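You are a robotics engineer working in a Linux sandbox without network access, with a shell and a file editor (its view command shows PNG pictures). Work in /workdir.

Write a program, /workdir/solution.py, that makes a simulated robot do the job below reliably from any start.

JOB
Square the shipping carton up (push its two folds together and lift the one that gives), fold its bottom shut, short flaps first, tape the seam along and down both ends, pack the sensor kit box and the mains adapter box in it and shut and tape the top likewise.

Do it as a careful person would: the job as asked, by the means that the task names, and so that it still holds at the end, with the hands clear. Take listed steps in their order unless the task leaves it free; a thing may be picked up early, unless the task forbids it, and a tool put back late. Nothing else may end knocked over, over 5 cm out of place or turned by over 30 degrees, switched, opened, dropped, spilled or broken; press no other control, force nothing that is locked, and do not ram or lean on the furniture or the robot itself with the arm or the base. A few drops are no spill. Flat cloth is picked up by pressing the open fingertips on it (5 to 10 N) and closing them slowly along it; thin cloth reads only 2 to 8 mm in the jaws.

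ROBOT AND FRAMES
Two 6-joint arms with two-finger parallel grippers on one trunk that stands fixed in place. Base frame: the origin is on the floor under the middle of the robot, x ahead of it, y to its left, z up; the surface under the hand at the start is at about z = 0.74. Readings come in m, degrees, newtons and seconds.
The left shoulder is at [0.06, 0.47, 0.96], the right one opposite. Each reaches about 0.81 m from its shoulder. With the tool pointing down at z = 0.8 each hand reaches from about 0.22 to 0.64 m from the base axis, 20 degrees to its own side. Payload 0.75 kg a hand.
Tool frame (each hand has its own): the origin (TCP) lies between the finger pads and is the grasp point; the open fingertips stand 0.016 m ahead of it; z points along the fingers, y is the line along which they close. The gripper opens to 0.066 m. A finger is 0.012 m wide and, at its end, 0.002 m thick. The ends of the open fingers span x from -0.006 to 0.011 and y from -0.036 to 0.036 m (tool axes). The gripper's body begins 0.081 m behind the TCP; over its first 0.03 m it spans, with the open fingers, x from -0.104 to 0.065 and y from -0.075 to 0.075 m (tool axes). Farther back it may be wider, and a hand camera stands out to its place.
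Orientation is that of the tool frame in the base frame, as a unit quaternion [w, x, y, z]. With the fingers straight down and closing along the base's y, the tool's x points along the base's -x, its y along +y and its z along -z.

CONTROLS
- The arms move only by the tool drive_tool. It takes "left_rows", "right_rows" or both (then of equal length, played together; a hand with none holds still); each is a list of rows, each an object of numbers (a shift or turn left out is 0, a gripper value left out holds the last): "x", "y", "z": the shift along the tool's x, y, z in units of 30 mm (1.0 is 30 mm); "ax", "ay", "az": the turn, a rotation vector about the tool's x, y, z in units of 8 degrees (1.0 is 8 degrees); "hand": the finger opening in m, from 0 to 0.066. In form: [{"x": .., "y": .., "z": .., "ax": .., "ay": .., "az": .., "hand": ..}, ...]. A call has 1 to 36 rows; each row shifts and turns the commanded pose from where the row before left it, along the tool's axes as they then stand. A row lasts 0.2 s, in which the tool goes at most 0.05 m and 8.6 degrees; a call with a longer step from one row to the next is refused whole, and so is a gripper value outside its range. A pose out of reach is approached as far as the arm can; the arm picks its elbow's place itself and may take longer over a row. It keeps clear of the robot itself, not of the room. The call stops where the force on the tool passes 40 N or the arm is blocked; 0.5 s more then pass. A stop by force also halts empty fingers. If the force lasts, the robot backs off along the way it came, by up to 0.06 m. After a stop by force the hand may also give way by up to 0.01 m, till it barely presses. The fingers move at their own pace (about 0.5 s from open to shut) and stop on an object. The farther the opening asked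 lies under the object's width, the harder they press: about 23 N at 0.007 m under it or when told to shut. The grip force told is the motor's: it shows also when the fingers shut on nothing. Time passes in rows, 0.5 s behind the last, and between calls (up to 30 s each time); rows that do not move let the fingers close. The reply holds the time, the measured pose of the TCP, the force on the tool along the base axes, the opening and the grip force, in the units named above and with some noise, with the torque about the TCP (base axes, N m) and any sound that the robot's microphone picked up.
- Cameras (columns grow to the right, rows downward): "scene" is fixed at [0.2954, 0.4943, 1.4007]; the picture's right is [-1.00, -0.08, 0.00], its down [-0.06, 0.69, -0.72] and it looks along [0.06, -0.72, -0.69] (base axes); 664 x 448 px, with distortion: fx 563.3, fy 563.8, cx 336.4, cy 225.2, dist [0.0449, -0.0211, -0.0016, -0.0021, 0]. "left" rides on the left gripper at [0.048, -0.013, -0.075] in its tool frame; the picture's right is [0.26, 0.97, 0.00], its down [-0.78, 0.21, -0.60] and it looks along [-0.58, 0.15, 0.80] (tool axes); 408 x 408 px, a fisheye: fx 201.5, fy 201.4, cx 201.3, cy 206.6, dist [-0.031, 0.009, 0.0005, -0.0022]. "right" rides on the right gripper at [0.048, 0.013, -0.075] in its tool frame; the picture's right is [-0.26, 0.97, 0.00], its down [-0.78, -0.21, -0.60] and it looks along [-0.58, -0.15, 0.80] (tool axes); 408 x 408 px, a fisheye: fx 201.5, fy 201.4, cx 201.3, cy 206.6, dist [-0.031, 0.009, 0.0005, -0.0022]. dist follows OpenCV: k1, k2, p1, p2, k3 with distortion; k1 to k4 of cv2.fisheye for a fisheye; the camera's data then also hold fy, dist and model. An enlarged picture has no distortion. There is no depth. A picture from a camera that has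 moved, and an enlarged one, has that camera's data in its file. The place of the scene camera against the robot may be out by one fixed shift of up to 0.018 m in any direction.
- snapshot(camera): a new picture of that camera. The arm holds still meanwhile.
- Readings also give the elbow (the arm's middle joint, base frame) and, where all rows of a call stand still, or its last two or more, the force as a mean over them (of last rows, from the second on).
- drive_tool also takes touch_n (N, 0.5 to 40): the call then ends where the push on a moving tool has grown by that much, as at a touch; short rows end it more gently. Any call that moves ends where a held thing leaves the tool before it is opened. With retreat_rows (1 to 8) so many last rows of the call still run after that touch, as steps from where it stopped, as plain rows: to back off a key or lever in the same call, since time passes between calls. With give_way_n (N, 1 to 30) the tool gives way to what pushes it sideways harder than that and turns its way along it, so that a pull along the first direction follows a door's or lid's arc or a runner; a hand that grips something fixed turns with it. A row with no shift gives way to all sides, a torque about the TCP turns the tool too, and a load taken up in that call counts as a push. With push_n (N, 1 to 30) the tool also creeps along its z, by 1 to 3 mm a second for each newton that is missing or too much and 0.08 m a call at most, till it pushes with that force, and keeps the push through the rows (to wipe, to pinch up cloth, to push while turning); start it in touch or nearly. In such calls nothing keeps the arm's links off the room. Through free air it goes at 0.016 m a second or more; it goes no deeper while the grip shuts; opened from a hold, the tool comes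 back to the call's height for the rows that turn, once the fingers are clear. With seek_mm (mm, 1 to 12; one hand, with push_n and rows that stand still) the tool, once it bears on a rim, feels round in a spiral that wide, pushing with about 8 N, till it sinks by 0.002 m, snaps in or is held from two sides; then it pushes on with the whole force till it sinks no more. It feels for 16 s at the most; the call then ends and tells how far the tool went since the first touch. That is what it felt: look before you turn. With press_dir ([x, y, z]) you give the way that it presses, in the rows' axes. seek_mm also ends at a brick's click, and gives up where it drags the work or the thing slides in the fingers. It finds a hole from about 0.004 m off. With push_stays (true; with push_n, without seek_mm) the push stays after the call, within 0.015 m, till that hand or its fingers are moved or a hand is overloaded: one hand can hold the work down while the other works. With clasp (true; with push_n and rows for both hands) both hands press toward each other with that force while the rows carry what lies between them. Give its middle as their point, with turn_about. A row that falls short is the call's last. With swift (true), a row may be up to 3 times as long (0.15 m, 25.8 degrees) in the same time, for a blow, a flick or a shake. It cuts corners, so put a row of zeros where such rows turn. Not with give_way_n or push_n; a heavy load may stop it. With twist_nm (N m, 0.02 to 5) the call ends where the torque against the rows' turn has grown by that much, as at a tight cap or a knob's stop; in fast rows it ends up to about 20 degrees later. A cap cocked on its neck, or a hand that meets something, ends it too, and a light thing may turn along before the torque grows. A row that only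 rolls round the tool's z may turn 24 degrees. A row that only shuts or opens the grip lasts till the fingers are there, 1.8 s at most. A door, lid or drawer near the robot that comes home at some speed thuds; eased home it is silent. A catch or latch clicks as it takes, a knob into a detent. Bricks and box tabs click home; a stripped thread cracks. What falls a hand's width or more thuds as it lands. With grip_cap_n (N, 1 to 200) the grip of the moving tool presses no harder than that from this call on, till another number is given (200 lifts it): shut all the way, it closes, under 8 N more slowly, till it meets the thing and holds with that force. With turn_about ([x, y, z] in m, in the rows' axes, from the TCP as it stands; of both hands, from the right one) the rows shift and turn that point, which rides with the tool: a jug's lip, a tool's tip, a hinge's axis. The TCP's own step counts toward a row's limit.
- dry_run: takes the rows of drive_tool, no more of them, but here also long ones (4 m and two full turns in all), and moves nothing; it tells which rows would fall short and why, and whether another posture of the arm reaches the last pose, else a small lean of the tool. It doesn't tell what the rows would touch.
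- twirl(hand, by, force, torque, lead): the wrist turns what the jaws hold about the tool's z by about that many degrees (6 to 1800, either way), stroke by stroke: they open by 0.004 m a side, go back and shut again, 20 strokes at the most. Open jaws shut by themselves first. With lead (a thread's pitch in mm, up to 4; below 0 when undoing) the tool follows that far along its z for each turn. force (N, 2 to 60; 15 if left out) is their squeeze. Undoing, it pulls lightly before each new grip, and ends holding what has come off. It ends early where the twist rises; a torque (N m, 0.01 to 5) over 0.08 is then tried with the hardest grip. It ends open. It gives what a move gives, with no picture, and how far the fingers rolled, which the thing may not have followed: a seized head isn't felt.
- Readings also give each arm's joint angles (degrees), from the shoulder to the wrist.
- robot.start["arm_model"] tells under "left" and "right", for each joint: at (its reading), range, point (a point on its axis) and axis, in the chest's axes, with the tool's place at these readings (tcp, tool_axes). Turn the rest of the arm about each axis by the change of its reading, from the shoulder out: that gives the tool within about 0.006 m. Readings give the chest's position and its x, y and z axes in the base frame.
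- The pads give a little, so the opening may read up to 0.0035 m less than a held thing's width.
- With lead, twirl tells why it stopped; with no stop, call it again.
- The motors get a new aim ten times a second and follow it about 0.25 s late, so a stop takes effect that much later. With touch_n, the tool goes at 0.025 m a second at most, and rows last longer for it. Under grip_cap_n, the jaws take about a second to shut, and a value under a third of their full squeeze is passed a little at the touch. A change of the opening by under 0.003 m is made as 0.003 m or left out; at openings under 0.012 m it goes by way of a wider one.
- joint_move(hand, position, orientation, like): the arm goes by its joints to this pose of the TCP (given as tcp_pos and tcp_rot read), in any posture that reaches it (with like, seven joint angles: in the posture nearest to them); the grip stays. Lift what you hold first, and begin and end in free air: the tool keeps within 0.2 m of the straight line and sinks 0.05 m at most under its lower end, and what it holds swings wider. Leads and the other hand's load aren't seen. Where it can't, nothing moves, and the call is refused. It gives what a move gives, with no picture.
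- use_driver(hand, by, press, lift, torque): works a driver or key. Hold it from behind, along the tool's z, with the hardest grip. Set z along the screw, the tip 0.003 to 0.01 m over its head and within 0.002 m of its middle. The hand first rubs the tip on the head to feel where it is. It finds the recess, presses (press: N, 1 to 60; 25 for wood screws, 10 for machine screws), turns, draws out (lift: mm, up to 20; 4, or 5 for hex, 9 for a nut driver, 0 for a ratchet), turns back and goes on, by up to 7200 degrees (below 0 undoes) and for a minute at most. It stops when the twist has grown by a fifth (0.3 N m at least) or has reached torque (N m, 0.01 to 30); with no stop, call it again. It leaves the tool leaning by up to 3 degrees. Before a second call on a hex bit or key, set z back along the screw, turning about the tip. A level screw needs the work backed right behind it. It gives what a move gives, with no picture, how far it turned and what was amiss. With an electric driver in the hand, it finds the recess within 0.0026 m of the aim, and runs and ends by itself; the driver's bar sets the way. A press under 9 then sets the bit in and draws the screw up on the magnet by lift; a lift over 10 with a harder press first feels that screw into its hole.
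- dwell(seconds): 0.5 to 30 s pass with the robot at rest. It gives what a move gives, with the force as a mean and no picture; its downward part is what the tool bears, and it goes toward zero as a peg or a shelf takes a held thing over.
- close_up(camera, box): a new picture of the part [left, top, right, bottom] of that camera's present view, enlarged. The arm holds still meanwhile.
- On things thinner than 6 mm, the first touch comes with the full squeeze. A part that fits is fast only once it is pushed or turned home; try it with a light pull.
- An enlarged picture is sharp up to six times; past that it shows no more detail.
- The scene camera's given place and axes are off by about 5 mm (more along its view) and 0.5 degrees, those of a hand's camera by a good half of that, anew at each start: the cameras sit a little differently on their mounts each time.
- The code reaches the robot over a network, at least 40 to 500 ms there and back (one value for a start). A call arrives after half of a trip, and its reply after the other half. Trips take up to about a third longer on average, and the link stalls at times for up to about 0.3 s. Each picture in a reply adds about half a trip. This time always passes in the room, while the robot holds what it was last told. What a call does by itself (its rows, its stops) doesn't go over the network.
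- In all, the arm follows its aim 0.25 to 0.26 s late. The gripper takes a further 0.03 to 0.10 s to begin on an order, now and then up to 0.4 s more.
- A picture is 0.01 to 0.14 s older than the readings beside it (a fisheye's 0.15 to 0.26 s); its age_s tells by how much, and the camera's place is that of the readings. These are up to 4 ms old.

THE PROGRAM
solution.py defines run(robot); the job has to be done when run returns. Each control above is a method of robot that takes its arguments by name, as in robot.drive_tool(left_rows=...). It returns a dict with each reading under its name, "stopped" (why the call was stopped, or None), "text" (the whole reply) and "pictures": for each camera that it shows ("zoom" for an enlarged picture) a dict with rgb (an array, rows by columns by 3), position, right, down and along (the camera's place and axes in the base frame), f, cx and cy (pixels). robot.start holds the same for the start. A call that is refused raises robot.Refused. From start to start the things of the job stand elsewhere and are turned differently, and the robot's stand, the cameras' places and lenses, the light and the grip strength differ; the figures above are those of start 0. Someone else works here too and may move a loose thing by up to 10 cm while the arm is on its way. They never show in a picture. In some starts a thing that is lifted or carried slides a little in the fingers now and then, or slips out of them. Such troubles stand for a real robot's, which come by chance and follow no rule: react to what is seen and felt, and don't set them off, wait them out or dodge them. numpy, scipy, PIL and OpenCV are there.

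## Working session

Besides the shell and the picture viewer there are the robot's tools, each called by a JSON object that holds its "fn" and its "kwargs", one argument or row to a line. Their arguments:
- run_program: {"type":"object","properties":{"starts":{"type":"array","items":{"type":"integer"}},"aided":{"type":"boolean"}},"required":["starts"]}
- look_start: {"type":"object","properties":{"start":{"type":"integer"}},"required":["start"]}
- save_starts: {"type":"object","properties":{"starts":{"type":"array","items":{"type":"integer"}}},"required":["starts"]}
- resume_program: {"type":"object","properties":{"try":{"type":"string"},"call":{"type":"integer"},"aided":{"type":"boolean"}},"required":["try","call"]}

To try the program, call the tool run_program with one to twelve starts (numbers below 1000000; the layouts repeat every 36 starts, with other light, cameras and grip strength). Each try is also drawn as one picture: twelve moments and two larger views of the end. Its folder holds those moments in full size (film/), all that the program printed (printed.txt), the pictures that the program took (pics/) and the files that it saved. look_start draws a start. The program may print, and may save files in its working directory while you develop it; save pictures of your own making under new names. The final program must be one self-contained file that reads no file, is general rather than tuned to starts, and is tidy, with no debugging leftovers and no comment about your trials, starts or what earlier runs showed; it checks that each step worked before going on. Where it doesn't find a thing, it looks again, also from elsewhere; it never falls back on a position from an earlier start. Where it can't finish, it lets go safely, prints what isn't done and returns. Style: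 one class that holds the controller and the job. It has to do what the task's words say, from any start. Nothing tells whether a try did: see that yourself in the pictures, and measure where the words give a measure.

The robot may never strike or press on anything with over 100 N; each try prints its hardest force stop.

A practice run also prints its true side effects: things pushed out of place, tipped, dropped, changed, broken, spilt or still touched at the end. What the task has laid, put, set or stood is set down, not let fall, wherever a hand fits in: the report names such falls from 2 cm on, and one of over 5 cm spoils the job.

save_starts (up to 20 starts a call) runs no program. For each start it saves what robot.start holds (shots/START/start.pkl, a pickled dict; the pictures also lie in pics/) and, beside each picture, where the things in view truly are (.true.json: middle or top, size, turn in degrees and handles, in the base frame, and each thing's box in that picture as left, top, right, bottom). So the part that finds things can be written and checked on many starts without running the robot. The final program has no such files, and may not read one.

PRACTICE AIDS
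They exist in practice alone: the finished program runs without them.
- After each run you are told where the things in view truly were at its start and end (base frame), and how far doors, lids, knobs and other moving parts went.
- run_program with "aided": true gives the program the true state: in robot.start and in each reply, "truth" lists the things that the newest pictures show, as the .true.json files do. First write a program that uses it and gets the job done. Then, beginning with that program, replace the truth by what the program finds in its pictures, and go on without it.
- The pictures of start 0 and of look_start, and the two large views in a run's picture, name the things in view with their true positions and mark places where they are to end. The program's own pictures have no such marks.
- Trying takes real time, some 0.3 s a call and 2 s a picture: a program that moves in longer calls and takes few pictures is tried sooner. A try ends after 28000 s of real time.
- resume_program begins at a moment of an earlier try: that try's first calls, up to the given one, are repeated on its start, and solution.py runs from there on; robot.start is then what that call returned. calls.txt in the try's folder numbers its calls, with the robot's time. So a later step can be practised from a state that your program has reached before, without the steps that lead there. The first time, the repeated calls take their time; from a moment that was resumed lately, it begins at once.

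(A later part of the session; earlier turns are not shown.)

```bash
cd /workdir; cat dev/harness.py dev/aid.py dev/offline.py dev/fake.py dev/vis.py dev/layouts.py; ls runs | tail -20; cat solution.py | head -120
```

```text
# dev-only helpers, exec'd after the src files
import pickle,glob,os,sys,time
np.set_printoptions(precision=4,suppress=True,linewidth=220)
class DevMixin:
    def dev_init(s,src=None):
        s._truth={}; s._log=[]; s._marks={}; s._note(s.robot.start)
        if src:
            f=glob.glob(f'/workdir/runs/{src}*/marks.pkl')
            if f:
                M=pickle.load(open(f[0],'rb')); t=min(M,key=lambda k:abs(k-s.robot.start['time_s']))
                print('restored',M[t]['_name'],t,s.robot.start['time_s']); s.__dict__.update(pickle.loads(M[t]['d'])); s._marks={k:v for k,v in M.items() if k<=t}
            else:
                L=pickle.load(open(glob.glob(f'/workdir/runs/{src}*/cmd.pkl')[0],'rb'))
                s.command=dict(L[max(k for k in L if k<=s.robot.start['time_s']+0.05)]); s._n=0
            C=[l.split() for l in open(glob.glob(f'/workdir/runs/{src}*/calls.txt')[0]) if l[0].isdigit()]
            s._n=max(int(l[0]) for l in C if float(l[1])<=s.robot.start['time_s']+0.05)
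    _n=0
    def _note(s,r):
        for t in r.get('truth',[]) or []: s._truth[t['name']]=t
    def call(s,name,**k):
        s._n+=1
        r=super().call(name,**k); s._note(r)
        if name=='drive_tool':
            for h in HANDS:
                q=s.inverse(h,s.command[h],np.sign(s.target[h][4]))
                if q is not None: s._log.append((h,q,s.joints(h),r[h+'_force'],r[h+'_wrist_torque']))
        ex=[l for l in r['text'].split('\n') if l and not l.startswith(('time_s','left_','right_','chest','left joints allow','right joints allow','stops so far')) and name not in ('close_up','snapshot','dry_run')]
        if ex: print(f'  !![{s._n}]',' / '.join(ex)[:400])
        return r
    def mark(s,name):
        d={k:v for k,v in s.__dict__.items() if k not in('robot','state','_marks','_log')}; d['_w']={h:s.opening(h) for h in HANDS}
        s._marks[s.state['time_s']]={'_name':name,'d':pickle.dumps(d)}
        pickle.dump(s._marks,open('marks.pkl','wb')); pickle.dump(s._log,open('log.pkl','wb')); print(f'== MARK {name} call {s._n} t={s.state["time_s"]}')
    def show(s,tag='',hs=HANDS):
        for h in ([hs] if isinstance(hs,str) else hs):
            p,R=s.pose(h); pc,Rc=s.goal(h)
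            print(f"[{s._n}] {tag} {h[0]} tip={s.tips(h).round(3)} dp={((p-pc)*1000).round()} dR={np.degrees(rotvec(R@Rc.T)).round()} F={np.round(s.state[h+'_force'])} w={s.opening(h)} q={s.joints(h).round()}")
    def T(s,k): return s._truth['shipping carton '+k] if 'shipping carton '+k in s._truth else s._truth[k]
    def tbox(s):
        W={k:vec(*s.T(k+' wall')['centre']) for k in('left','right')}
        return (W['left']+W['right'])/2,bearing(W['right']-W['left'])
    def fl(s,tag='',snap=True):
        if snap: s.call('snapshot',camera='scene')
        g=lambda k:s._truth.get('shipping carton '+k,{}).get('now',-99)
        c,y=s.tbox()
        print(f"[{s._n}] {tag} wall {g('left wall'):.0f} bot L{g('left bottom flap'):.0f} R{g('right bottom flap'):.0f} F{g('front bottom flap'):.0f} B{g('back bottom flap'):.0f} top L{g('left top flap'):.0f} R{g('right top flap'):.0f} F{g('front top flap'):.0f} B{g('back top flap'):.0f} c={c.round(3)} yaw={y:.0f} tilt={s._truth['shipping carton']['tilt']}")
    def zoom(s,P,half=70,cam='scene'):
        sys.path.insert(0,'/workdir/dev'); import lib
        if cam!='scene' or not hasattr(s,'_scene'):
            c=s.call('snapshot',camera=cam)['pictures'][cam]
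            if cam=='scene': s._scene=c
        else: c=s._scene
        H,W=c['rgb'].shape[:2]; u=lib.project(c,np.array(P))[0]; hx=half*W/H
        u=np.clip(u,[hx,half],[W-1-hx,H-1-half])
        return s.call('close_up',camera=cam,box=[int(b) for b in (u[0]-hx,u[1]-half,u[0]+hx,u[1]+half)])['pictures']['zoom']
    def gaps(s,hand,pose,solids,bend=None,width=None,skip=(0,4)):
        q=s.inverse(hand,pose,bend or np.sign(s.target[hand][4]))
        if q is None: return 'unreachable'
        P,r=s.spheres(hand,q,width); out=[]
        for k,sol in solids.items():
            g=gap_to(sol,P)-r; g[list(skip)]=9
            if g.min()<0.012: out.append(f'{k}:{g.argmin()}:{g.min()*1000:.0f}')
        return ' '.join(out)
def flap_block(c,n,half,length,phi):
    a=np.radians(phi); along=Z*np.cos(a)-n*np.sin(a); face=n*np.cos(a)+Z*np.sin(a)
    return block(c+n*half+along*0.0375,(0.075,length,0.0035),np.c_[along,np.cross(face,along),face])
class Aid:
    def note(s,tag): s.fl(tag); s.show(tag)
    def see_carton(s,height=FLAP):
        s.call('snapshot',camera='scene'); c,y=s.tbox()
        if 'OFFLINE' in globals() and hasattr(s,'carton'): c,y=s.carton[0],bearing(s.carton[1][:,0])-180
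        s.place_carton(c,y+180,height)
    def find_gun(s):
        g=s._truth.get('red tape gun') or {'centre':[0.526,-0.412,0.769],'size':[0.307,0.125,0.058],'yaw':-12,'handles':[[0.4312,-0.4094,0.769]]}; s._truth['red tape gun']=g; G=turn(2,g['yaw']); H=vec(*g['handles'][0])
        s.solids['gun']=block(g['centre'],g['size'],G); return H,G
    def true_roller(s):
        s.call('snapshot',camera='scene'); g=s.T('red tape gun'); H=vec(*g['handles'][0]); p,R=s.pose('right'); G=R@s.gun_in_hand[1]
        a=G@unit((0.0933,0.0172,0)); b=unit(vec(*g['centre'])-H); G2=rotation(np.cross(a,b))@G
        r=H+G2@ROLLER; nom=p+R@s.working_point['right']
        print('   roller true',((r-s.carton[0])@s.carton[1]*1000).round(),'read',((nom-s.carton[0])@s.carton[1]*1000).round(),'drot',np.degrees(np.cross(a,b)@G).round(1),'yaw',g['yaw'],'tilt',g['tilt'],'F',np.round(vec(*s.state['right_force'])@s.carton[1]),'w',s.opening('right'))
        return r,G2
    def see_box(s,name):
        s.call('snapshot',camera='scene'); b=s._truth[name]; s.__dict__.setdefault('boxes',{}); s.place_box(name,b['centre'],b['yaw']); print('  box',name,b['centre'],b['yaw'],b['tilt'])
# dry check of solution.py with a perfectly tracking stand-in: offline.py RUN MARK  |  offline.py start N
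import sys,glob,pickle,os,numpy as np
from scipy.spatial.transform import Rotation
os.makedirs('/tmp/off',exist_ok=True); os.chdir('/tmp/off')
G={'__name__':'sol'}; exec(open('/workdir/solution.py').read(),G)
Arms=G.get('Arms') or G['Packer']; HANDS=G['HANDS']
S0=pickle.load(open('/workdir/shots/0/start.pkl','rb'))
class Fake:
    Refused=RuntimeError
    def __init__(s):
        s.start=S0; s.a=Arms.__new__(Arms); s.a.shoulder={h:np.array([0.06,0.47*G['SIDE'][h],0.96]) for h in HANDS}
        if sys.argv[1]=='start':
            sys.path.insert(0,'/workdir/dev'); import layouts
            st=pickle.load(open(f'/workdir/shots/{sys.argv[2]}/start.pkl','rb')); s.t=0; s.truth=list(layouts.things(int(sys.argv[2])).values())
            s.q={h:np.array(st[h+'_joint angles'])[[0,1,3,4,5,6]] for h in HANDS}; s.cmd={h:s.a.forward(h,s.q[h]) for h in HANDS}; s.w={h:0.066 for h in HANDS}
        else:
            M=pickle.load(open(glob.glob(f'/workdir/runs/{sys.argv[1]}*/marks.pkl')[0],'rb')); s.t=[k for k in M if M[k]['_name']==sys.argv[2]][-1]
            d=pickle.loads(M[s.t]['d']); s.q=dict(d['target']); s.cmd=dict(d['command']); s.truth=list(d['_truth'].values()); s.w=d.get('_w',{h:0.0 for h in HANDS})
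        s.start=s.reply()
    def reply(s):
        r={'time_s':s.t,'stopped':None,'text':'','truth':s.truth,'pictures':{**S0['pictures'],'zoom':S0['pictures']['scene']}}
        for h in HANDS:
            p,R=s.cmd[h]; x,y,z,w=Rotation.from_matrix(R).as_quat()
            r.update({h+'_tcp_pos':list(p),h+'_tcp_rot':[w,x,y,z],h+'_force':[0,0,0],h+'_wrist_torque':[0,0,0],h+'_grip_width':s.w[h],h+'_gripper_force':0,h+'_joint angles':list(np.insert(s.q[h],2,0))})
        return r
    def drive_tool(s,**k):
        for h in HANDS:
            for row in k.get(h+'_rows',[]):
                p,R=s.cmd[h]; g=lambda *n:np.array([row.get(i,0) for i in n])
                assert np.linalg.norm(g('x','y','z'))*0.03<=0.05 and np.linalg.norm(g('ax','ay','az'))*8<=8.6
                s.cmd[h]=p+R@g('x','y','z')*0.03,R@Rotation.from_rotvec(np.radians(g('ax','ay','az')*8)).as_matrix(); s.w[h]=row.get('hand',s.w[h])
                o=[q for b in(1,-1) if (q:=s.a.inverse(h,s.cmd[h],b)) is not None]
                if o: s.q[h]=min(o,key=lambda q:np.abs(q-s.q[h]).sum())
        s.t+=0.5+0.2*max(len(k.get(h+'_rows',[])) for h in HANDS); return s.reply()
    def __getattr__(s,n): return lambda **k:s.reply()
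G['OFFLINE']=True
G['run'](Fake())
# offline stand-in: perfect tracking, for checking reach of experiment scripts
import pickle,numpy as np
import sys,pickle,glob,time,numpy as np,cv2
sys.path.insert(0,'/workdir/tmp'); from mont import mont
for f in ('a_geom','b_arm','c_see','d_job'): exec(open(f'/workdir/src/{f}.py').read())
np.set_printoptions(precision=1,suppress=True,linewidth=200)
def mkview(s):
    p=s['pic']; a=Arms.__new__(Arms); a.shoulder={h:vec(0.06,0.47*SIDE[h],0.96) for h in HANDS}; a.load={h:np.zeros((0,4)) for h in HANDS}
    P,R=s['pose']; y=s['w']/2
    loc=np.array([(x,k*(y+out),z,r) for k in(-1,1) for x,out,z,r in FINGER])
    return dict(p,position=np.array(p['position']),axes=np.array([p['right'],p['down'],p['along']]),colour=cv2.GaussianBlur(p['rgb'].astype('f4'),(0,0),0.7)+12,tips=P+TIP*R[:,2],error=np.zeros(6),robot=(P+loc[:,:3]@R.T,loc[:,3]))
FINGER=[(0.002,0.001,0.011,0.008),(0.002,0.004,0.0,0.011),(0.002,0.008,-0.013,0.015),(0.002,0.013,-0.028,0.02),(0,0.022,-0.04,0.026),(0,0.02,-0.06,0.026)]
OUT=[]
def DRAW(views,counts,D,M):
  k=0
  for view,n in zip(views,counts):
    im=cv2.resize(view['rgb'][:,:,::-1],None,fx=2,fy=2,interpolation=cv2.INTER_CUBIC)
    if n:
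      for (a,b,_),nn,dd,mm in zip(*view['drawn'],D[k:k+n],M[k:k+n]):
        a,b=(a*0.75+b*0.25+nn*dd+0.25)*2,(b*0.75+a*0.25+nn*dd+0.25)*2
        cv2.line(im,tuple((a*16).astype(int)),tuple((b*16).astype(int)),(0,255,0) if mm>0.3 else (255,0,255),1,cv2.LINE_AA,4)
    OUT.append(im); k+=n
def al1(v,shape,guess,spread,doubt,reaches=(20,8,4)):
    n=len(guess); x,C,q=align([v],shape,np.r_[guess,np.zeros(6)],np.diag(np.r_[spread,doubt])**2,reaches); return x[:n],x[n:],q,C
def packtruth(T):
    t=T['shipping carton inside']; y=t['yaw']; b=T['shipping carton back wall']['centre']; l=T['shipping carton left wall']['centre']
    y=bearing(vec(*b)-l); c=vec(*b)-heading(y)*0.075
    return vec(c[0],c[1],y)
import json,glob,numpy as np,cv2,sys
sys.path.insert(0,'/workdir/dev')
def things(s):
    T={}
    for f in sorted(glob.glob(f'/workdir/shots/{s}/pics/*.true.json')):
        d=json.load(open(f)); d=d if isinstance(d,list) else d.get('things',d)
        for t in d: T.setdefault(t['name'],t)
    return T
if __name__=='__main__':
    names={}
    for s in range(36):
        T=things(s)
        for k in T: names.setdefault(k,[]).append(s)
    for k,v in names.items():
        if 'carton' in k and 'leaflet' not in k: continue
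        t=things(v[0])[k]; print(k,len(v),{a:b for a,b in t.items() if a in('centre','size','yaw','foot_top_z','top_z','tilt')})
050_start9
051_start9
052_start9
053_start9
054_start9
055_start9
056_start9
057_start9
058_start36
058_start38
058_start40
058_start42
058_start44
058_start46
058_start48
058_start50
058_start52
058_start54
058_start56
058_start60
for f in ('src/a_geom','src/b_arm','src/d_job','dev/harness','dev/aid'): exec(open(f'/workdir/{f}.py').read())
class D(Aid,DevMixin,Job):
    def shot(d,h,tag):
        p=d.call('snapshot',camera=h)['pictures'][h]
        d.shots.append(dict(tag=tag,hand=h,pic=dict(p),pose=d.pose(h),q=d.joints(h),w=d.opening(h),truth=dict(d._truth)))
def run(robot):
    d=D(robot); d.dev_init(); d.shots=[]; d.boxes={}
    d.solids['all']=block((0.55,0,0.78),(0.7,1.6,0.08)); d.solids['back']=block((0.85,0,0.88),(0.3,1.6,0.3))
    S={'left':tips_at(vec(0.36,0.14,1.04),aim(0,78)),'right':tips_at(vec(0.36,-0.3,1.04),aim(0,78))}
    try:
        order=HANDS if d.pose('right')[0][1]<-0.15 else HANDS[::-1]
        for h in order: d.travel(h,S[h],grip=0.066)
        d.settle(*HANDS)
        for h in HANDS: d.shot(h,'survey')
        d.call('snapshot',camera='scene')
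        del d.solids['all']
        for n in BOXES:
            b=d._truth[n]; d.place_box(n,b['centre'],b['yaw'])
        W=[vec(*d.T(k+' wall')['centre']) for k in ('left','right')]; c=(W[0]+W[1])/2
        for n in BOXES:
            o=d.best_way(d.grips_on(n,['left']),[n],0.066)
            if o is None: print('far',n); continue
            h,way,bend=o; p,R=way[0]
            d.travel(h,(p-R[:,2]*0.02,R),bend); d.settle(h); d.shot(h,n)
        def look(h,tag,R,dist,at=c):
            try: d.travel(h,tips_at(at-R[:,2]*dist,R)); d.settle(h); d.shot(h,tag)
            except Trouble as e: print(tag,h,e)
        d.travel('left',tips_at(vec(0.3,0.3,1.04),aim(0,78)))
        if 'red tape gun' in d._truth:
            H,G=d.find_gun()
            look('right','gun top',aim(0,85),0.2,H+G@vec(0.08,0,0))
            for skew in (0,4,-4,8,-8):
                tool=turn(2,skew)@G@GUN_TOOL; way=[(H+G@GRASP+Z*up,tool) for up in (0.07,0,0.1)]
                if d.posture('right',way)[1]>1.5: break
            else: print('gun unreachable')
            try: d.approach({'right':way}); d.shot('right','gun hover')
            except Trouble as e: print(e)
        look('right','pack',aim(0,85),0.22); look('right','pack',aim(90,70),0.2); look('right','pack',aim(60,50,90),0.2)
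        d.travel('right',tips_at(vec(0.3,-0.45,1.04),aim(0,78)))
        look('left','pack',aim(0,75),0.22); look('left','pack',aim(-90,55),0.22); look('left','pack',aim(-90,52,90),0.2)
    except Exception as e: print('ERR',repr(e))
    pickle.dump(d.shots,open('shots.pkl','wb'))
```

```bash
cd /workdir; for r in 019 021 040; do echo "=== $r"; cat runs/${r}_*/solution.py | head -90; done
```

```text
=== 019
import sys; sys.path.insert(0,'/workdir/dev')
from lib import *
def run(robot):
    d=Dev(robot)
    x=0.445; yl=-0.058+0.105; yh=-0.058-0.105
    RL=aim(-90,52,90)
    print(best_ik(d.ch['left'],*tip([x,yl,0.75],RL)))
    def arc(th,r=0.15,el=None,dz=-0.003):
        t=np.radians(th); el=el or np.interp(th,[0,60,110],[80,80,90])
        return tip([x,yh-r*np.cos(t),0.745+r*np.sin(t)+dz],aim(90,el))
    goto(d,'left',*tip([x-0.02,yl+0.015,0.83],RL),grip={'left':0.0})
    goto(d,'right',*tip([x,yh-0.175,0.83],aim(90,80)),grip={'right':0.03})
    d.snap('scene')
    d.move(left=tip([x-0.02,yl+0.015,0.76],RL),right=tip([x,yh-0.175,0.76],aim(90,80)))
    d.move(left=tip([x-0.02,yl+0.015,0.735],RL),right=tip([x,yh-0.175,0.735],aim(90,80)),step=0.005); d.show('down')
    d.move(right=tip([x,yh-0.175,0.75],aim(90,80)),step=0.005); d.show('up',['right'])
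    d.move(right=tip([x,yh-0.14,0.747],aim(90,80)),step=0.005); d.show('touch')
    d.move(left=tip([x-0.02,yl-0.01,0.735],RL),right=arc(0,0.125,dz=0.002),step=0.005); d.show('push'); print(ang(d))
    d.snap('left')
    for th,r in ((8,0.125),(15,0.125),(22,0.125),(30,0.13),(45,0.14),(60,0.14)):
        d.move(right=[arc(th,r)],step=0.006); cur=th; d.show(f'th{th}'); print(ang(d))
    d.snap('scene'); d.snap('right')
    p,R=d.cmd['right']
    d.move(right=(p+[0,-0.10,0.02],R),step=0.01); d.show('off'); d.snap('scene'); print(ang(d))
    d.call('dwell',seconds=10); print(ang(d))
=== 021
import sys; sys.path.insert(0,'/workdir/dev')
from lib import *
def run(robot):
    d=Dev(robot)
    d.cmd['left']=tip([0.425,0.037,0.735],aim(-90,52,90))
    t=np.radians(55); d.cmd['right']=tip([0.455,-0.158-0.16*np.cos(t),0.742+0.16*np.sin(t)],aim(90,80))
    d.snap('scene')
    p,R=d.cmd['right']; d.move(right=(p+[0,-0.05,0.04],R)); d.show('off',['right']); print(ang(d))
    p,R=d.cmd['left']; d.move(left=[(p+[0,0.03,0.02],R),(p+[0,0.08,0.14],R)]); print(ang(d))
    c=A([0.46,-0.064]); z=0.845
    def hands(c,z,gap,roll,el=0):
        return dict(left=tip([c[0],c[1]+gap,z],aim(-90,el,roll)),right=tip([c[0],c[1]-gap,z],aim(90,el,-roll)))
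    H=hands(c,0.88,0.2,90)
    goto2(d,{'left':(*H['left'],[29,47,103,-64,-76,-63]),'right':(*H['right'],[15,44,112,-76,-84,-67])},grip={'left':0.05,'right':0.05}); d.show('pre'); d.snap('scene'); print(ang(d))
    d.move(**hands(c,0.86,0.16,90),step=0.01); d.show('in'); print(ang(d))
    d.move(**hands(c,0.85,0.12,90),step=0.01); d.show('in'); print(ang(d))
    d.move(**hands(c,0.85,0.092,90),step=0.005); d.show('clasp'); print(ang(d)); d.snap('scene'); d.snap('left')
    d.move(**hands(c,0.93,0.092,90),step=0.01); d.show('lift'); print(ang(d))
    d.move(**hands(c,0.93,0.092,0),ang=5); d.show('roll'); d.snap('scene'); print(ang(d))
=== 040
for f in ('src/a_geom','src/b_arm','src/d_job','dev/harness','dev/aid'): exec(open(f'/workdir/{f}.py').read())
class D(Aid,DevMixin,Job): pass
def run(robot):
    d=D(robot); d.dev_init('037'); d.see_carton(); t,w=d.carton[1].T[:2]
    n={'left':t,'right':-t}
    d.go(0.01,**{h:tips_at(d.spot(SIDE[h]*0.104,-0.035,0.0465-0.024),d.goal(h)[1]) for h in HANDS}); d.grip(left=0.004,right=0.004); d.note('pinch')
    c0,R0=d.carton; c1=vec(0.40,-0.13,c0[2]); dy=wrap(125-bearing(t))
    ways={h:[(c0+(c1-c0)*f+turn(2,dy*f)@(d.goal(h)[0]-c0),turn(2,dy*f)@d.goal(h)[1]) for f in np.linspace(0.1,1,10)] for h in HANDS}
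    d.go(0.012,push={h:0*Z for h in HANDS},**ways); d.note('turned'); d.place_carton(c1,125)
    d.grip(left=0.066,right=0.066); d.see_carton(); t,w=d.carton[1].T[:2]
    d.go(**{h:[(d.goal(h)[0]+Z*0.07+t*SIDE[h]*0.02,d.goal(h)[1]),(d.goal(h)[0]+Z*0.13+t*SIDE[h]*0.08,d.goal(h)[1])] for h in HANDS}); d.fl(); d.mark('turned')
    d.see_carton(); d.find_gun()
    d.fold_long_flaps(); d.fl(); d.mark('tent')
    d.see_carton(0.055); t,w=d.carton[1].T[:2]
    d.travel('left',tips_at(d.spot(0.1,-0.03,0.2),aim(bearing(-t),50)))
    d.take_gun(); d.true_roller(); d.mark('gun')
    RL=aim(bearing(-t),50)
    L=[tips_at(d.spot(0.01,0,u),RL) for u in (0.13,0.09,0.052)]
    d.approach({'left':L},grip=0.06); d.go(0.01,left=L[1]); d.go(0.008,left=L[2],push={'left':-14*Z}); d.note('held'); d.see_carton(0.005)
    W=[d.roller_at(-0.16,0.0,-20),d.roller_at(-0.12,0.065,-20),d.roller_at(0.12,0.065,35),d.roller_at(0.12,0,52)]
    d.approach({'right':W}); d.true_roller(); d.zoom(d.spot(-0.1,0,0.08),130); d.call('snapshot',camera='left'); d.mark('ready')
```

```bash
cd /workdir; for r in 037 041 043 050 051 052 053 056 057; do echo "=== $r"; cat runs/${r}_*/solution.py | tail -n +2| head -60; done
```

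```text
=== 037
class D(DevMixin,Arms): pass
def run(robot):
    d=D(robot); d.dev_init('031'); d.fl()
    def frame():
        c,yaw=d.tbox(); c[2]=0.9135; t=heading(yaw+180); return c,t,np.cross(Z,t)
    c,t,w=frame()
    def arc(n,half,phi,r,off):
        a=np.radians(phi); along=Z*np.cos(a)-n*np.sin(a); face=n*np.cos(a)+Z*np.sin(a)
        return c+n*half+along*r+face*off,-face
    def guard():
        if max(np.linalg.norm(d.state[h+'_force']) for h in HANDS)>28: raise Trouble('force')
    d.solids['carton']=block((c[0],c[1],0.866),(0.215,0.155,0.252),turn(2,bearing(t)))
    n={'left':t,'right':-t}
    def tool(h,tau): return rotation(np.cross(Z,n[h])*np.radians(tau))@aim(bearing(-w),72)
    def inner(h,P,tau,width):
        R=tool(h,tau); y=R[:,1]*np.sign(R[:,1]@n[h]); return tips_at(P-w*0.035+y*(width/2+0.001),R)
    plan=((0,22),(25,20),(50,16),(75,12),(100,8),(122,8))
    W={h:[inner(h,arc(n[h],0.106,0,0.045,0.035)[0],22,0.066)]+[inner(h,arc(n[h],0.106,a,0.045,0.005)[0],tau,0.066) for a,tau in plan] for h in HANDS}
    for h in HANDS: W[h].append(tips_at(c+n[h]*0.104-w*0.035-Z*0.026,tool(h,8)))
    b={h:d.posture(h,W[h]) for h in HANDS}; print(b)
    S={'N':flap_block(c+Z*0.0035,w,0.0715,0.21,0),'M':flap_block(c+Z*0.0035,-w,0.0715,0.21,0)}
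    for h in HANDS: print(h,[d.gaps(h,p,S,b[h][0],0.066) for p in W[h]])
    for h in HANDS: d.travel(h,W[h][0],b[h][0],grip=0.066)
    d.settle(*HANDS); d.show('in')
    for k,(a,tau) in enumerate(plan):
        d.go(0.01,**{h:W[h][k+1] for h in HANDS},push={h:5*arc(n[h],0,min(a,90),0,0)[1] for h in HANDS}); guard(); d.fl(a)
    d.show('down'); d.zoom(c,110); d.mark('down')
    P0={h:W[h][-2] for h in HANDS}
    for f,g in ((0.33,0.046),(0.66,0.027),(1,0.008)):
        d.go(0.01,**{h:blend(P0[h],W[h][-1],f) for h in HANDS},grip={h:g for h in HANDS}); d.fl(g); guard()
    d.show('pinch'); d.zoom(c,110); d.mark('pinch')
    d.go(0.01,**{h:P0[h] for h in HANDS},grip={h:0.066 for h in HANDS},push={h:0*Z for h in HANDS}); d.fl('open')
    d.go(**{h:(P0[h][0]+Z*0.07+n[h]*0.03,P0[h][1]) for h in HANDS}); d.fl('up'); d.zoom(c,110); d.mark('short')
    c,t,w=frame(); c[2]=0.9165
    n={'left':w,'right':-w}; R={'left':aim(bearing(-t)+10,55),'right':aim(bearing(t)-25,55)}; sh={'left':t*0.01,'right':-t*0.01}
    ang=(0,20,40,60,80,92)
    W={h:[tips_at(arc(n[h],0.0715,0,0.058,0.035)[0]+sh[h],R[h])]+[tips_at(arc(n[h],0.0715,a,0.058,0.008)[0]+sh[h]*(1+a/90),R[h]) for a in ang] for h in HANDS}
    b={h:d.posture(h,W[h]) for h in HANDS}; print(b)
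    for h in HANDS: d.travel(h,W[h][0],b[h][0],grip=0)
    d.settle(*HANDS)
    for k,a in enumerate(ang):
        d.go(0.01,**{h:W[h][k+1] for h in HANDS},push={h:5*arc(n[h],0,a,0,0)[1] for h in HANDS}); d.fl(a); guard()
    d.show('shut'); d.zoom(c,110); d.mark('shut')
    d.go(0.012,**{h:[W[h][-3],(W[h][-4][0]+n[h]*0.02+Z*0.04,R[h])] for h in HANDS},push={h:0*Z for h in HANDS}); d.fl('free'); d.zoom(c,110); d.mark('free')
=== 041
class D(Aid,DevMixin,Job): pass
def run(robot):
    d=D(robot); d.dev_init('040'); d.find_gun()
    d.see_carton(0.055); t,w=d.carton[1].T[:2]
    d.travel('left',tips_at(d.spot(0.1,-0.03,0.2),aim(bearing(-t),50)))
    d.take_gun(); d.true_roller(); d.show('gun','right'); d.zoom(d.pose('right')[0],90); d.mark('gun')
    RL=aim(bearing(-t),50)
    L=[tips_at(d.spot(0.01,0,u),RL) for u in (0.13,0.09,0.052)]
    d.approach({'left':L},grip=0.06); d.go(0.01,left=L[1]); d.go(0.008,left=L[2],push={'left':-12*Z}); d.note('held'); d.see_carton(0.005)
    W=[d.roller_at(-0.16,0.0,-20),d.roller_at(-0.12,0.065,-20),d.roller_at(0.12,0.065,35),d.roller_at(0.12,0,52)]
    d.approach({'right':W}); d.true_roller(); d.zoom(d.spot(-0.1,0,0.08),130); d.call('snapshot',camera='left'); d.mark('ready')
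=== 043
class D(Aid,DevMixin,Job): pass
def run(robot):
    d=D(robot); d.dev_init('041'); t,w=d.carton[1].T[:2]
    def to(s,u,lean,f,pace=0.006):
        d.go(pace,right=d.roller_at(s+0.004,u-0.004,lean,0.004),push={'right':f[0]*t+f[1]*Z}); print(s,u,lean,f,end=''); d.true_roller()
    to(-0.135,0.002,-20,(0,0)); to(-0.1205,0.002,-20,(2.5,0))
    to(-0.1205,0.05,-20,(2.5,3)); to(-0.1205,0.07,-20,(0.5,4)); d.zoom(d.spot(-0.11,0,0.05),50,'left')
    to(-0.10,0.072,-15,(3,1));  to(-0.095,0.0645,-10,(3,-5)); to(-0.07,0.0645,0,(3,-6)); d.fl(); d.zoom(d.spot(-0.09,0,0.05),50,'left')
    to(-0.04,0.0645,15,(3,-6)); d.fl(); d.zoom(d.spot(-0.09,0,0.03),70); d.zoom(d.spot(-0.05,0,0.05),70,'left'); d.mark('half')
    p,R=d.goal('left'); d.go(0.012,left=(p+Z*0.03,R),push={'left':0*Z}); d.fl('left up'); d.zoom(d.spot(-0.0,0,0.05),110); d.mark('leftup')
=== 050
class D(Aid,DevMixin,Job): pass
def run(robot):
    d=D(robot); d.dev_init('043'); t,w=d.carton[1].T[:2]
    def to(s,u,lean,f,pace=0.006):
        d.go(pace,right=d.roller_at(s+0.003,u-0.004,lean,0.002),push={'right':f[0]*t+f[1]*Z}); print(s,u,lean,f,end=''); d.true_roller()
    RL=aim(bearing(-t)-48,45)
    W=[tips_at(d.spot(0.055,-0.052,u),RL) for u in (0.085,0.052)]
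    d.go(0.015,left=[tips_at(d.spot(0.07,-0.03,0.1),d.goal('left')[1]),W[0]],grip={'left':0}); d.settle('left')
    d.go(0.008,left=W[1],push={'left':-11*Z}); d.note('side')
    to(0.07,0.0645,28,(0.5,-5)); to(0.10,0.0645,38,(0.5,-4)); to(0.115,0.06,46,(0,-2)); to(0.121,0.048,53,(-1,-1))
    to(0.1205,0.044,56,(-5,-1)); to(0.1205,0.02,57,(-5.5,0)); to(0.1205,0.0,57,(-5.5,0)); d.fl(); d.mark('down')
    for l in (49,42):
        to(0.1205,0.0,l,(-4,0)); 
    to(0.15,0.0,40,(0,0)); to(0.18,0.04,40,(0,0)); d.fl(); d.mark('off')
    d.shift(0.015,left=Z*0.05-w*0.02); d.travel('left',tips_at(d.spot(0.2,-0.1,0.12),aim(bearing(-t)-20,35)))
    d.return_gun(); d.mark('taped')
    d.see_carton(0.005); d.travel('left',tips_at(d.spot(0.2,0,0.05),aim(bearing(-t),30)),grip=0.066); d.zoom(d.spot(0.1,0,0.02),90,'left')
    d.carry((0.39,0.0),90); d.note('carried'); d.see_carton(0.005); d.mark('carried')
    d.shift(left=Z*0.03+Y*0.03,right=Z*0.03-Y*0.03)
    W,P=max((d.clasp_way(vec(0.39,0.0,0.7925),90,(0,r),180,vec(0,0,-0.018),(8,-8)) for r in (180,-180)),key=lambda o:min(d.posture(h,o[0][h])[1] for h in HANDS))
    d.approach(W,0.05)
    for k in range(1,len(P)):
        d.go(0.012,push=P[k],**{h:W[h][k] for h in HANDS})
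        if k in (1,3,7,11,13): d.note(k)
    d.place_carton(vec(0.39,0.0,0.7925),90); d.fl(); d.mark('flipped'); d.zoom(d.spot(),110)
    p,R=d.pose('left')
    for z in (0.86,0.85,0.84,0.83):
      pass
=== 051
class D(Aid,DevMixin,Job): pass
def run(robot):
    d=D(robot); d.dev_init('050'); K,A=BOXES
    d.shift(left=Z*0.1+Y*0.03,right=Z*0.1-Y*0.03)
    d.travel('right',tips_at(vec(0.3,-0.35,1.0),aim(0,90)))
    d.travel('left',tips_at(vec(0.1,0.08,0.9),aim(0,90)),grip=0.066); d.settle('left'); d.show('over','left')
    print(d.call('dry_run',left_rows=[{'z':0.33}]*9)['text'][:900]); d.call('snapshot',camera='left')
    d.see_box(K); d.see_box(A); d.mark('look')
    d.park(A,vec(0.10,0.08,0.85)); d.see_box(A); d.call('snapshot',camera='left'); d.mark('parkedA')
    print(d.best_way(d.grips_on(K),[K],0.066))
=== 052
class D(Aid,DevMixin,Job): pass
def run(robot):
    d=D(robot); d.dev_init('051'); K,A=BOXES
    d.solids['load']=block((0.66,0.4,0.8),(0.2,0.22,0.12))
    d.drag_nearer(K); d.see_box(K)
    if 'OFFLINE' in globals(): d.place_box(K,(0.56,0.12,0.76),150); d.place_box(A,(0.1,0.08,0.853),0)
    d.park(K,vec(0.09,-0.01,0.853))
    if 'OFFLINE' not in globals(): d.see_box(K)
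    d.mark('parked')
    d.see_carton(); d.place_carton(d.carton[0],90+wrap(bearing(d.carton[1][:,0])-90,180))
    d.splay_long_flaps(); d.fl(); d.mark('splayed')
    d.travel('right',tips_at(vec(0.3,-0.35,1.0),aim(0,90)))
    d.see_carton(); d.place_carton(d.carton[0],90+wrap(bearing(d.carton[1][:,0])-90,180))
    d.pack(A,[(-0.03,0.96,18),(-0.035,0.82,18),(-0.052,0.785,18)]); d.see_box(A); d.mark('A')
    d.pack(K,[(-0.015,0.96,14),(0.0,0.87,5),(0.015,0.82,0),(0.015,0.787,0),(0.0,0.784,0),(0.0,0.768,0)]); d.see_box(K); d.see_box(A); d.mark('K'); d.zoom(d.spot(),90)
=== 053
class D(Aid,DevMixin,Job): pass
def run(robot):
    d=D(robot); d.dev_init('051'); K,A=BOXES
    d.solids['load']=block((0.66,0.4,0.8),(0.2,0.22,0.12))
    for pitch,f in ((38,9),(46,5),(46,9),(52,5),(58,5),(58,9)):
        d.see_box(K); c,yaw=d.boxes[K]; p=c+Z*0.02+heading(yaw)*0.02*np.sign(heading(yaw)@(d.shoulder['left']-c))
        o=[('left',[tips_at(p+vec(-b,0,u),R) for b,u in ((0,0.03),(0,0),(0.025,0),(0.025,0.03))],1) for r in (90,-90) for R in [aim(bearing(p-d.shoulder['left']),pitch,r)]]
        b=d.best_way(o,[K],0)
        if not b: print(pitch,'no'); continue
        h,way,bend=b; d.travel(h,way[0],bend,0); d.settle(h)
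        d.go(0.008,push={h:-f*Z},left=way[1]); d.show(f'{pitch} {f} down',h); d.go(0.008,left=way[2]); d.show('drag',h); d.go(0.012,push={h:0*Z},left=way[3])
    d.see_box(K)
=== 056
class D(Aid,DevMixin,Job):
    def see(d): d.see_carton(); d.place_carton(d.carton[0],90+wrap(bearing(d.carton[1][:,0])-90,180))
    def note(d,tag): d.fl(tag); d.show(tag,'left')
def run(robot):
    d=D(robot); d.dev_init('055'); K,A=BOXES
    d.park(K,vec(0.09,-0.01,0.853)); d.see_box(K)
    d.mark('parked')
    d.see()
    d.splay_long_flaps(); d.fl(); d.mark('splayed')
    d.travel('right',tips_at(vec(0.3,-0.35,1.0),aim(0,90)))
    d.see()
    d.pack(A,[(-0.03,0.96,18),(-0.035,0.82,18),(-0.052,0.785,18)]); d.see_box(A); d.mark('A')
    d.pack(K,[(-0.015,0.96,14),(0.0,0.87,5),(0.015,0.82,0),(0.015,0.787,0),(0.0,0.784,0),(0.0,0.768,0)]); d.see_box(K); d.see_box(A); d.mark('K'); d.zoom(d.spot(),90)
=== 057
class D(Aid,DevMixin,Job):
    def see(d): d.see_carton(); d.place_carton(d.carton[0],90+wrap(bearing(d.carton[1][:,0])-90,180))
    def note(d,tag): d.fl(tag); d.show(tag,'left')
def run(robot):
    d=D(robot); d.dev_init('056'); K,A=BOXES
    d.pack(K,[(-0.015,0.96,14),(0.0,0.87,5),(0.015,0.82,0),(0.015,0.787,0),(0.0,0.784,0),(0.0,0.768,0)]); d.see_box(K); d.see_box(A); d.mark('K'); d.zoom(d.spot(),90)
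```

View /workdir/start0/pics/000_scene.png

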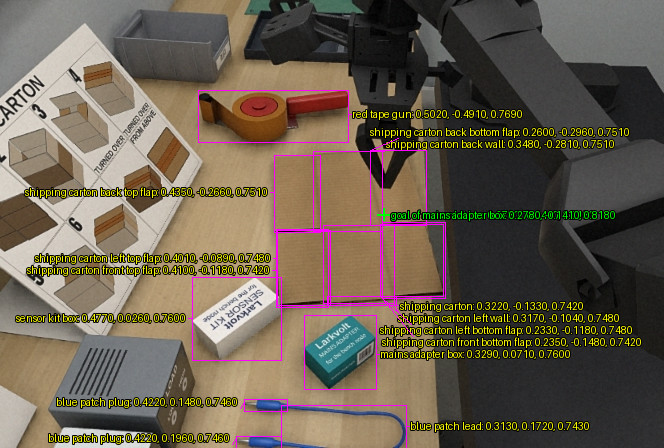

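```bash
cd /workdir; for r in 021 031 037 040 050 056; do echo "=== $r"; grep -E "wall|MARK|!!" runs/${r}_*/printed.txt | cut -c1-150 | head -22; done; tail -n +2 runs/031_*/solution.py | head -40
```

```text
=== 021
=== 031
[1]  wall 91 bot L0 R-0 F1 B0 top L0 R0 F-99 B-1 c=[ 0.365 -0.056  0.866] yaw=-101 tilt=90
== MARK pre call 5 t=145.2
== MARK end call 56 t=212.2
=== 037
[59]  wall 91 bot L0 R-0 F1 B0 top L0 R0 F2 B-1 c=[ 0.365 -0.056  0.866] yaw=-101 tilt=90
[65] 0 wall 89 bot L8 R9 F1 B0 top L0 R0 F1 B0 c=[ 0.365 -0.059  0.866] yaw=-101 tilt=90
[67] 25 wall 88 bot L26 R30 F1 B0 top L0 R0 F0 B3 c=[ 0.369 -0.06   0.866] yaw=-101 tilt=90
[69] 50 wall 88 bot L52 R55 F1 B0 top L0 R0 F0 B3 c=[ 0.369 -0.06   0.866] yaw=-101 tilt=90
[71] 75 wall 88 bot L80 R83 F1 B0 top L0 R0 F0 B3 c=[ 0.37  -0.06   0.866] yaw=-101 tilt=90
[73] 100 wall 88 bot L108 R109 F1 B0 top L0 R0 F-1 B4 c=[ 0.37  -0.06   0.866] yaw=-101 tilt=90
[75] 122 wall 88 bot L130 R127 F1 B0 top L0 R0 F-0 B4 c=[ 0.37  -0.06   0.866] yaw=-101 tilt=90
== MARK down call 77 t=170.9
[79] 0.046 wall 88 bot L140 R138 F1 B0 top L0 R0 F0 B1 c=[ 0.368 -0.058  0.866] yaw=-101 tilt=90
[81] 0.027 wall 85 bot L153 R151 F1 B0 top L0 R0 F0 B1 c=[ 0.367 -0.056  0.866] yaw=-102 tilt=90
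  !![82] stopped in row 1 (right hand): the held thing left the tool; the commanded pose is now the measured one
=== 040
[81] pinch wall 89 bot L172 R172 F1 B0 top L0 R0 F-0 B1 c=[ 0.372 -0.061  0.868] yaw=-101 tilt=90
[83] turned wall 93 bot L172 R172 F1 B0 top L0 R0 F-0 B1 c=[ 0.405 -0.122  0.873] yaw=-58 tilt=88
[87]  wall 91 bot L103 R103 F1 B0 top L0 R0 F0 B1 c=[ 0.405 -0.12   0.866] yaw=-58 tilt=90
== MARK turned call 87 t=186.1
[100] long flaps down wall 92 bot L103 R103 F91 B90 top L0 R0 F-4 B6 c=[ 0.405 -0.112  0.866] yaw=-53 tilt=90
[102]  wall 92 bot L103 R103 F49 B47 top L0 R0 F1 B1 c=[ 0.4   -0.118  0.866] yaw=-53 tilt=90
== MARK tent call 102 t=216.7
== MARK gun call 111 t=238.2
[117] held wall 92 bot L103 R103 F91 B91 top L0 R0 F1 B0 c=[ 0.4   -0.118  0.866] yaw=-53 tilt=90
== MARK ready call 125 t=259.8
=== 050
[160] side wall 92 bot L103 R103 F91 B91 top L0 R0 F2 B1 c=[ 0.398 -0.118  0.866] yaw=-53 tilt=90
  !![161] heard: rip, rip, rip, rip
  !![163] heard: rip
  !![169] heard: rip
  !![171] heard: rip
[175]  wall 92 bot L103 R103 F91 B91 top L0 R0 F1 B1 c=[ 0.4   -0.118  0.866] yaw=-53 tilt=90
== MARK down call 175 t=326.1
[184]  wall 92 bot L103 R103 F91 B91 top L0 R0 F1 B1 c=[ 0.4   -0.118  0.866] yaw=-53 tilt=90
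== MARK off call 184 t=337.7
  !![187] heard: snap
== MARK taped call 192 t=361.9
[208] carried wall 92 bot L102 R102 F91 B91 top L0 R0 F0 B1 c=[0.394 0.001 0.866] yaw=-93 tilt=90
== MARK carried call 209 t=390.9
[217] 1 wall 92 bot L102 R102 F91 B91 top L0 R0 F-2 B4 c=[0.402 0.001 0.866] yaw=-95 tilt=90
[220] 3 wall 92 bot L102 R102 F91 B91 top L0 R0 F-2 B1 c=[0.401 0.003 0.93 ] yaw=-93 tilt=90
[225] 7 wall 92 bot L101 R101 F91 B91 top L0 R0 F-1 B1 c=[ 0.422 -0.002  0.906] yaw=-93 tilt=179
[230] 11 wall 92 bot L100 R101 F91 B90 top L0 R0 F-1 B1 c=[ 0.396 -0.004  0.888] yaw=-91 tilt=90
[233] 13 wall 92 bot L99 R101 F91 B90 top L0 R0 F-1 B1 c=[ 0.393 -0.004  0.792] yaw=-89 tilt=90
[235]  wall 92 bot L99 R101 F91 B90 top L0 R0 F-1 B1 c=[ 0.392 -0.003  0.792] yaw=-89 tilt=90
== MARK flipped call 235 t=440.0
=== 056
[284] parked wall 92 bot L99 R101 F91 B90 top L0 R0 F-1 B1 c=[ 0.392 -0.003  0.792] yaw=-89 tilt=90
== MARK parked call 287 t=548.2
[299] splayed wall 92 bot L99 R101 F91 B90 top L0 R0 F-58 B-47 c=[ 0.389 -0.002  0.792] yaw=-81 tilt=90
[301]  wall 92 bot L99 R101 F91 B90 top L0 R0 F-29 B-22 c=[ 0.388 -0.003  0.792] yaw=-82 tilt=90
== MARK splayed call 301 t=573.4
[316] lower wall 92 bot L99 R99 F91 B90 top L0 R0 F-29 B-22 c=[ 0.388 -0.003  0.792] yaw=-82 tilt=90
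[318] lower wall 92 bot L99 R99 F91 B90 top L0 R0 F-29 B-22 c=[ 0.388 -0.003  0.792] yaw=-82 tilt=90
== MARK A call 321 t=614.4
  !![327] left hand out of reach, approached as far as the arm can: row 1 (row 1: the arm would meet the robot's body; short by 0.005 m and 1.0 degree
class D(DevMixin,Arms): pass
def run(robot):
    d=D(robot); d.dev_init('022'); d.fl(); d.show()
    c,yaw=d.tbox(); c[2]=0.9125
    t=heading(yaw+180); w=np.cross(Z,t)   # t toward left; w toward robot
    d.solids['carton']=block((c[0],c[1],0.866),(0.215,0.155,0.252),turn(2,yaw))
    R={'left':aim(yaw+10,25),'right':aim(yaw+180,25)}
    P=lambda r,phi,out=0: {h:tips_at(c+SIDE[h]*t*(0.109+out-r*np.sin(np.radians(phi)))+Z*(0.002+r*np.cos(np.radians(phi))),R[h]) for h in HANDS}
    for h in HANDS:
        b=d.posture(h,[P(0.06,0,0.04)[h],P(0.06,45)[h],P(0.06,80)[h]]); print(h,b)
        d.travel(h,P(0.06,0,0.04)[h],b[0])
    d.settle(*HANDS); d.grip(left=0,right=0); d.mark('pre')
    def rep():
        d.call('dwell',seconds=1); d.call('snapshot',camera='scene')
        print(' '.join(f"{h[0]} ang={d.T(h+' bottom flap')['now']:5.1f} F={np.round(vec(*d.state[h+'_force'])@np.column_stack([SIDE[h]*t,w,Z]),1)} dp={((d.pose(h)[0]-d.goal(h)[0])@np.column_stack([SIDE[h]*t,w,Z])*1000).round()}" for h in HANDS),d.T('left wall')['now'])
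    d.go(0.008,**P(0.06,0,0.012)); rep()
    for a in (0,5,10,15,20,27,35,45,55,65,75,65,55,45,35,25):
        d.go(0.006,**P(0.06,a)); rep()
    d.mark('end')
```

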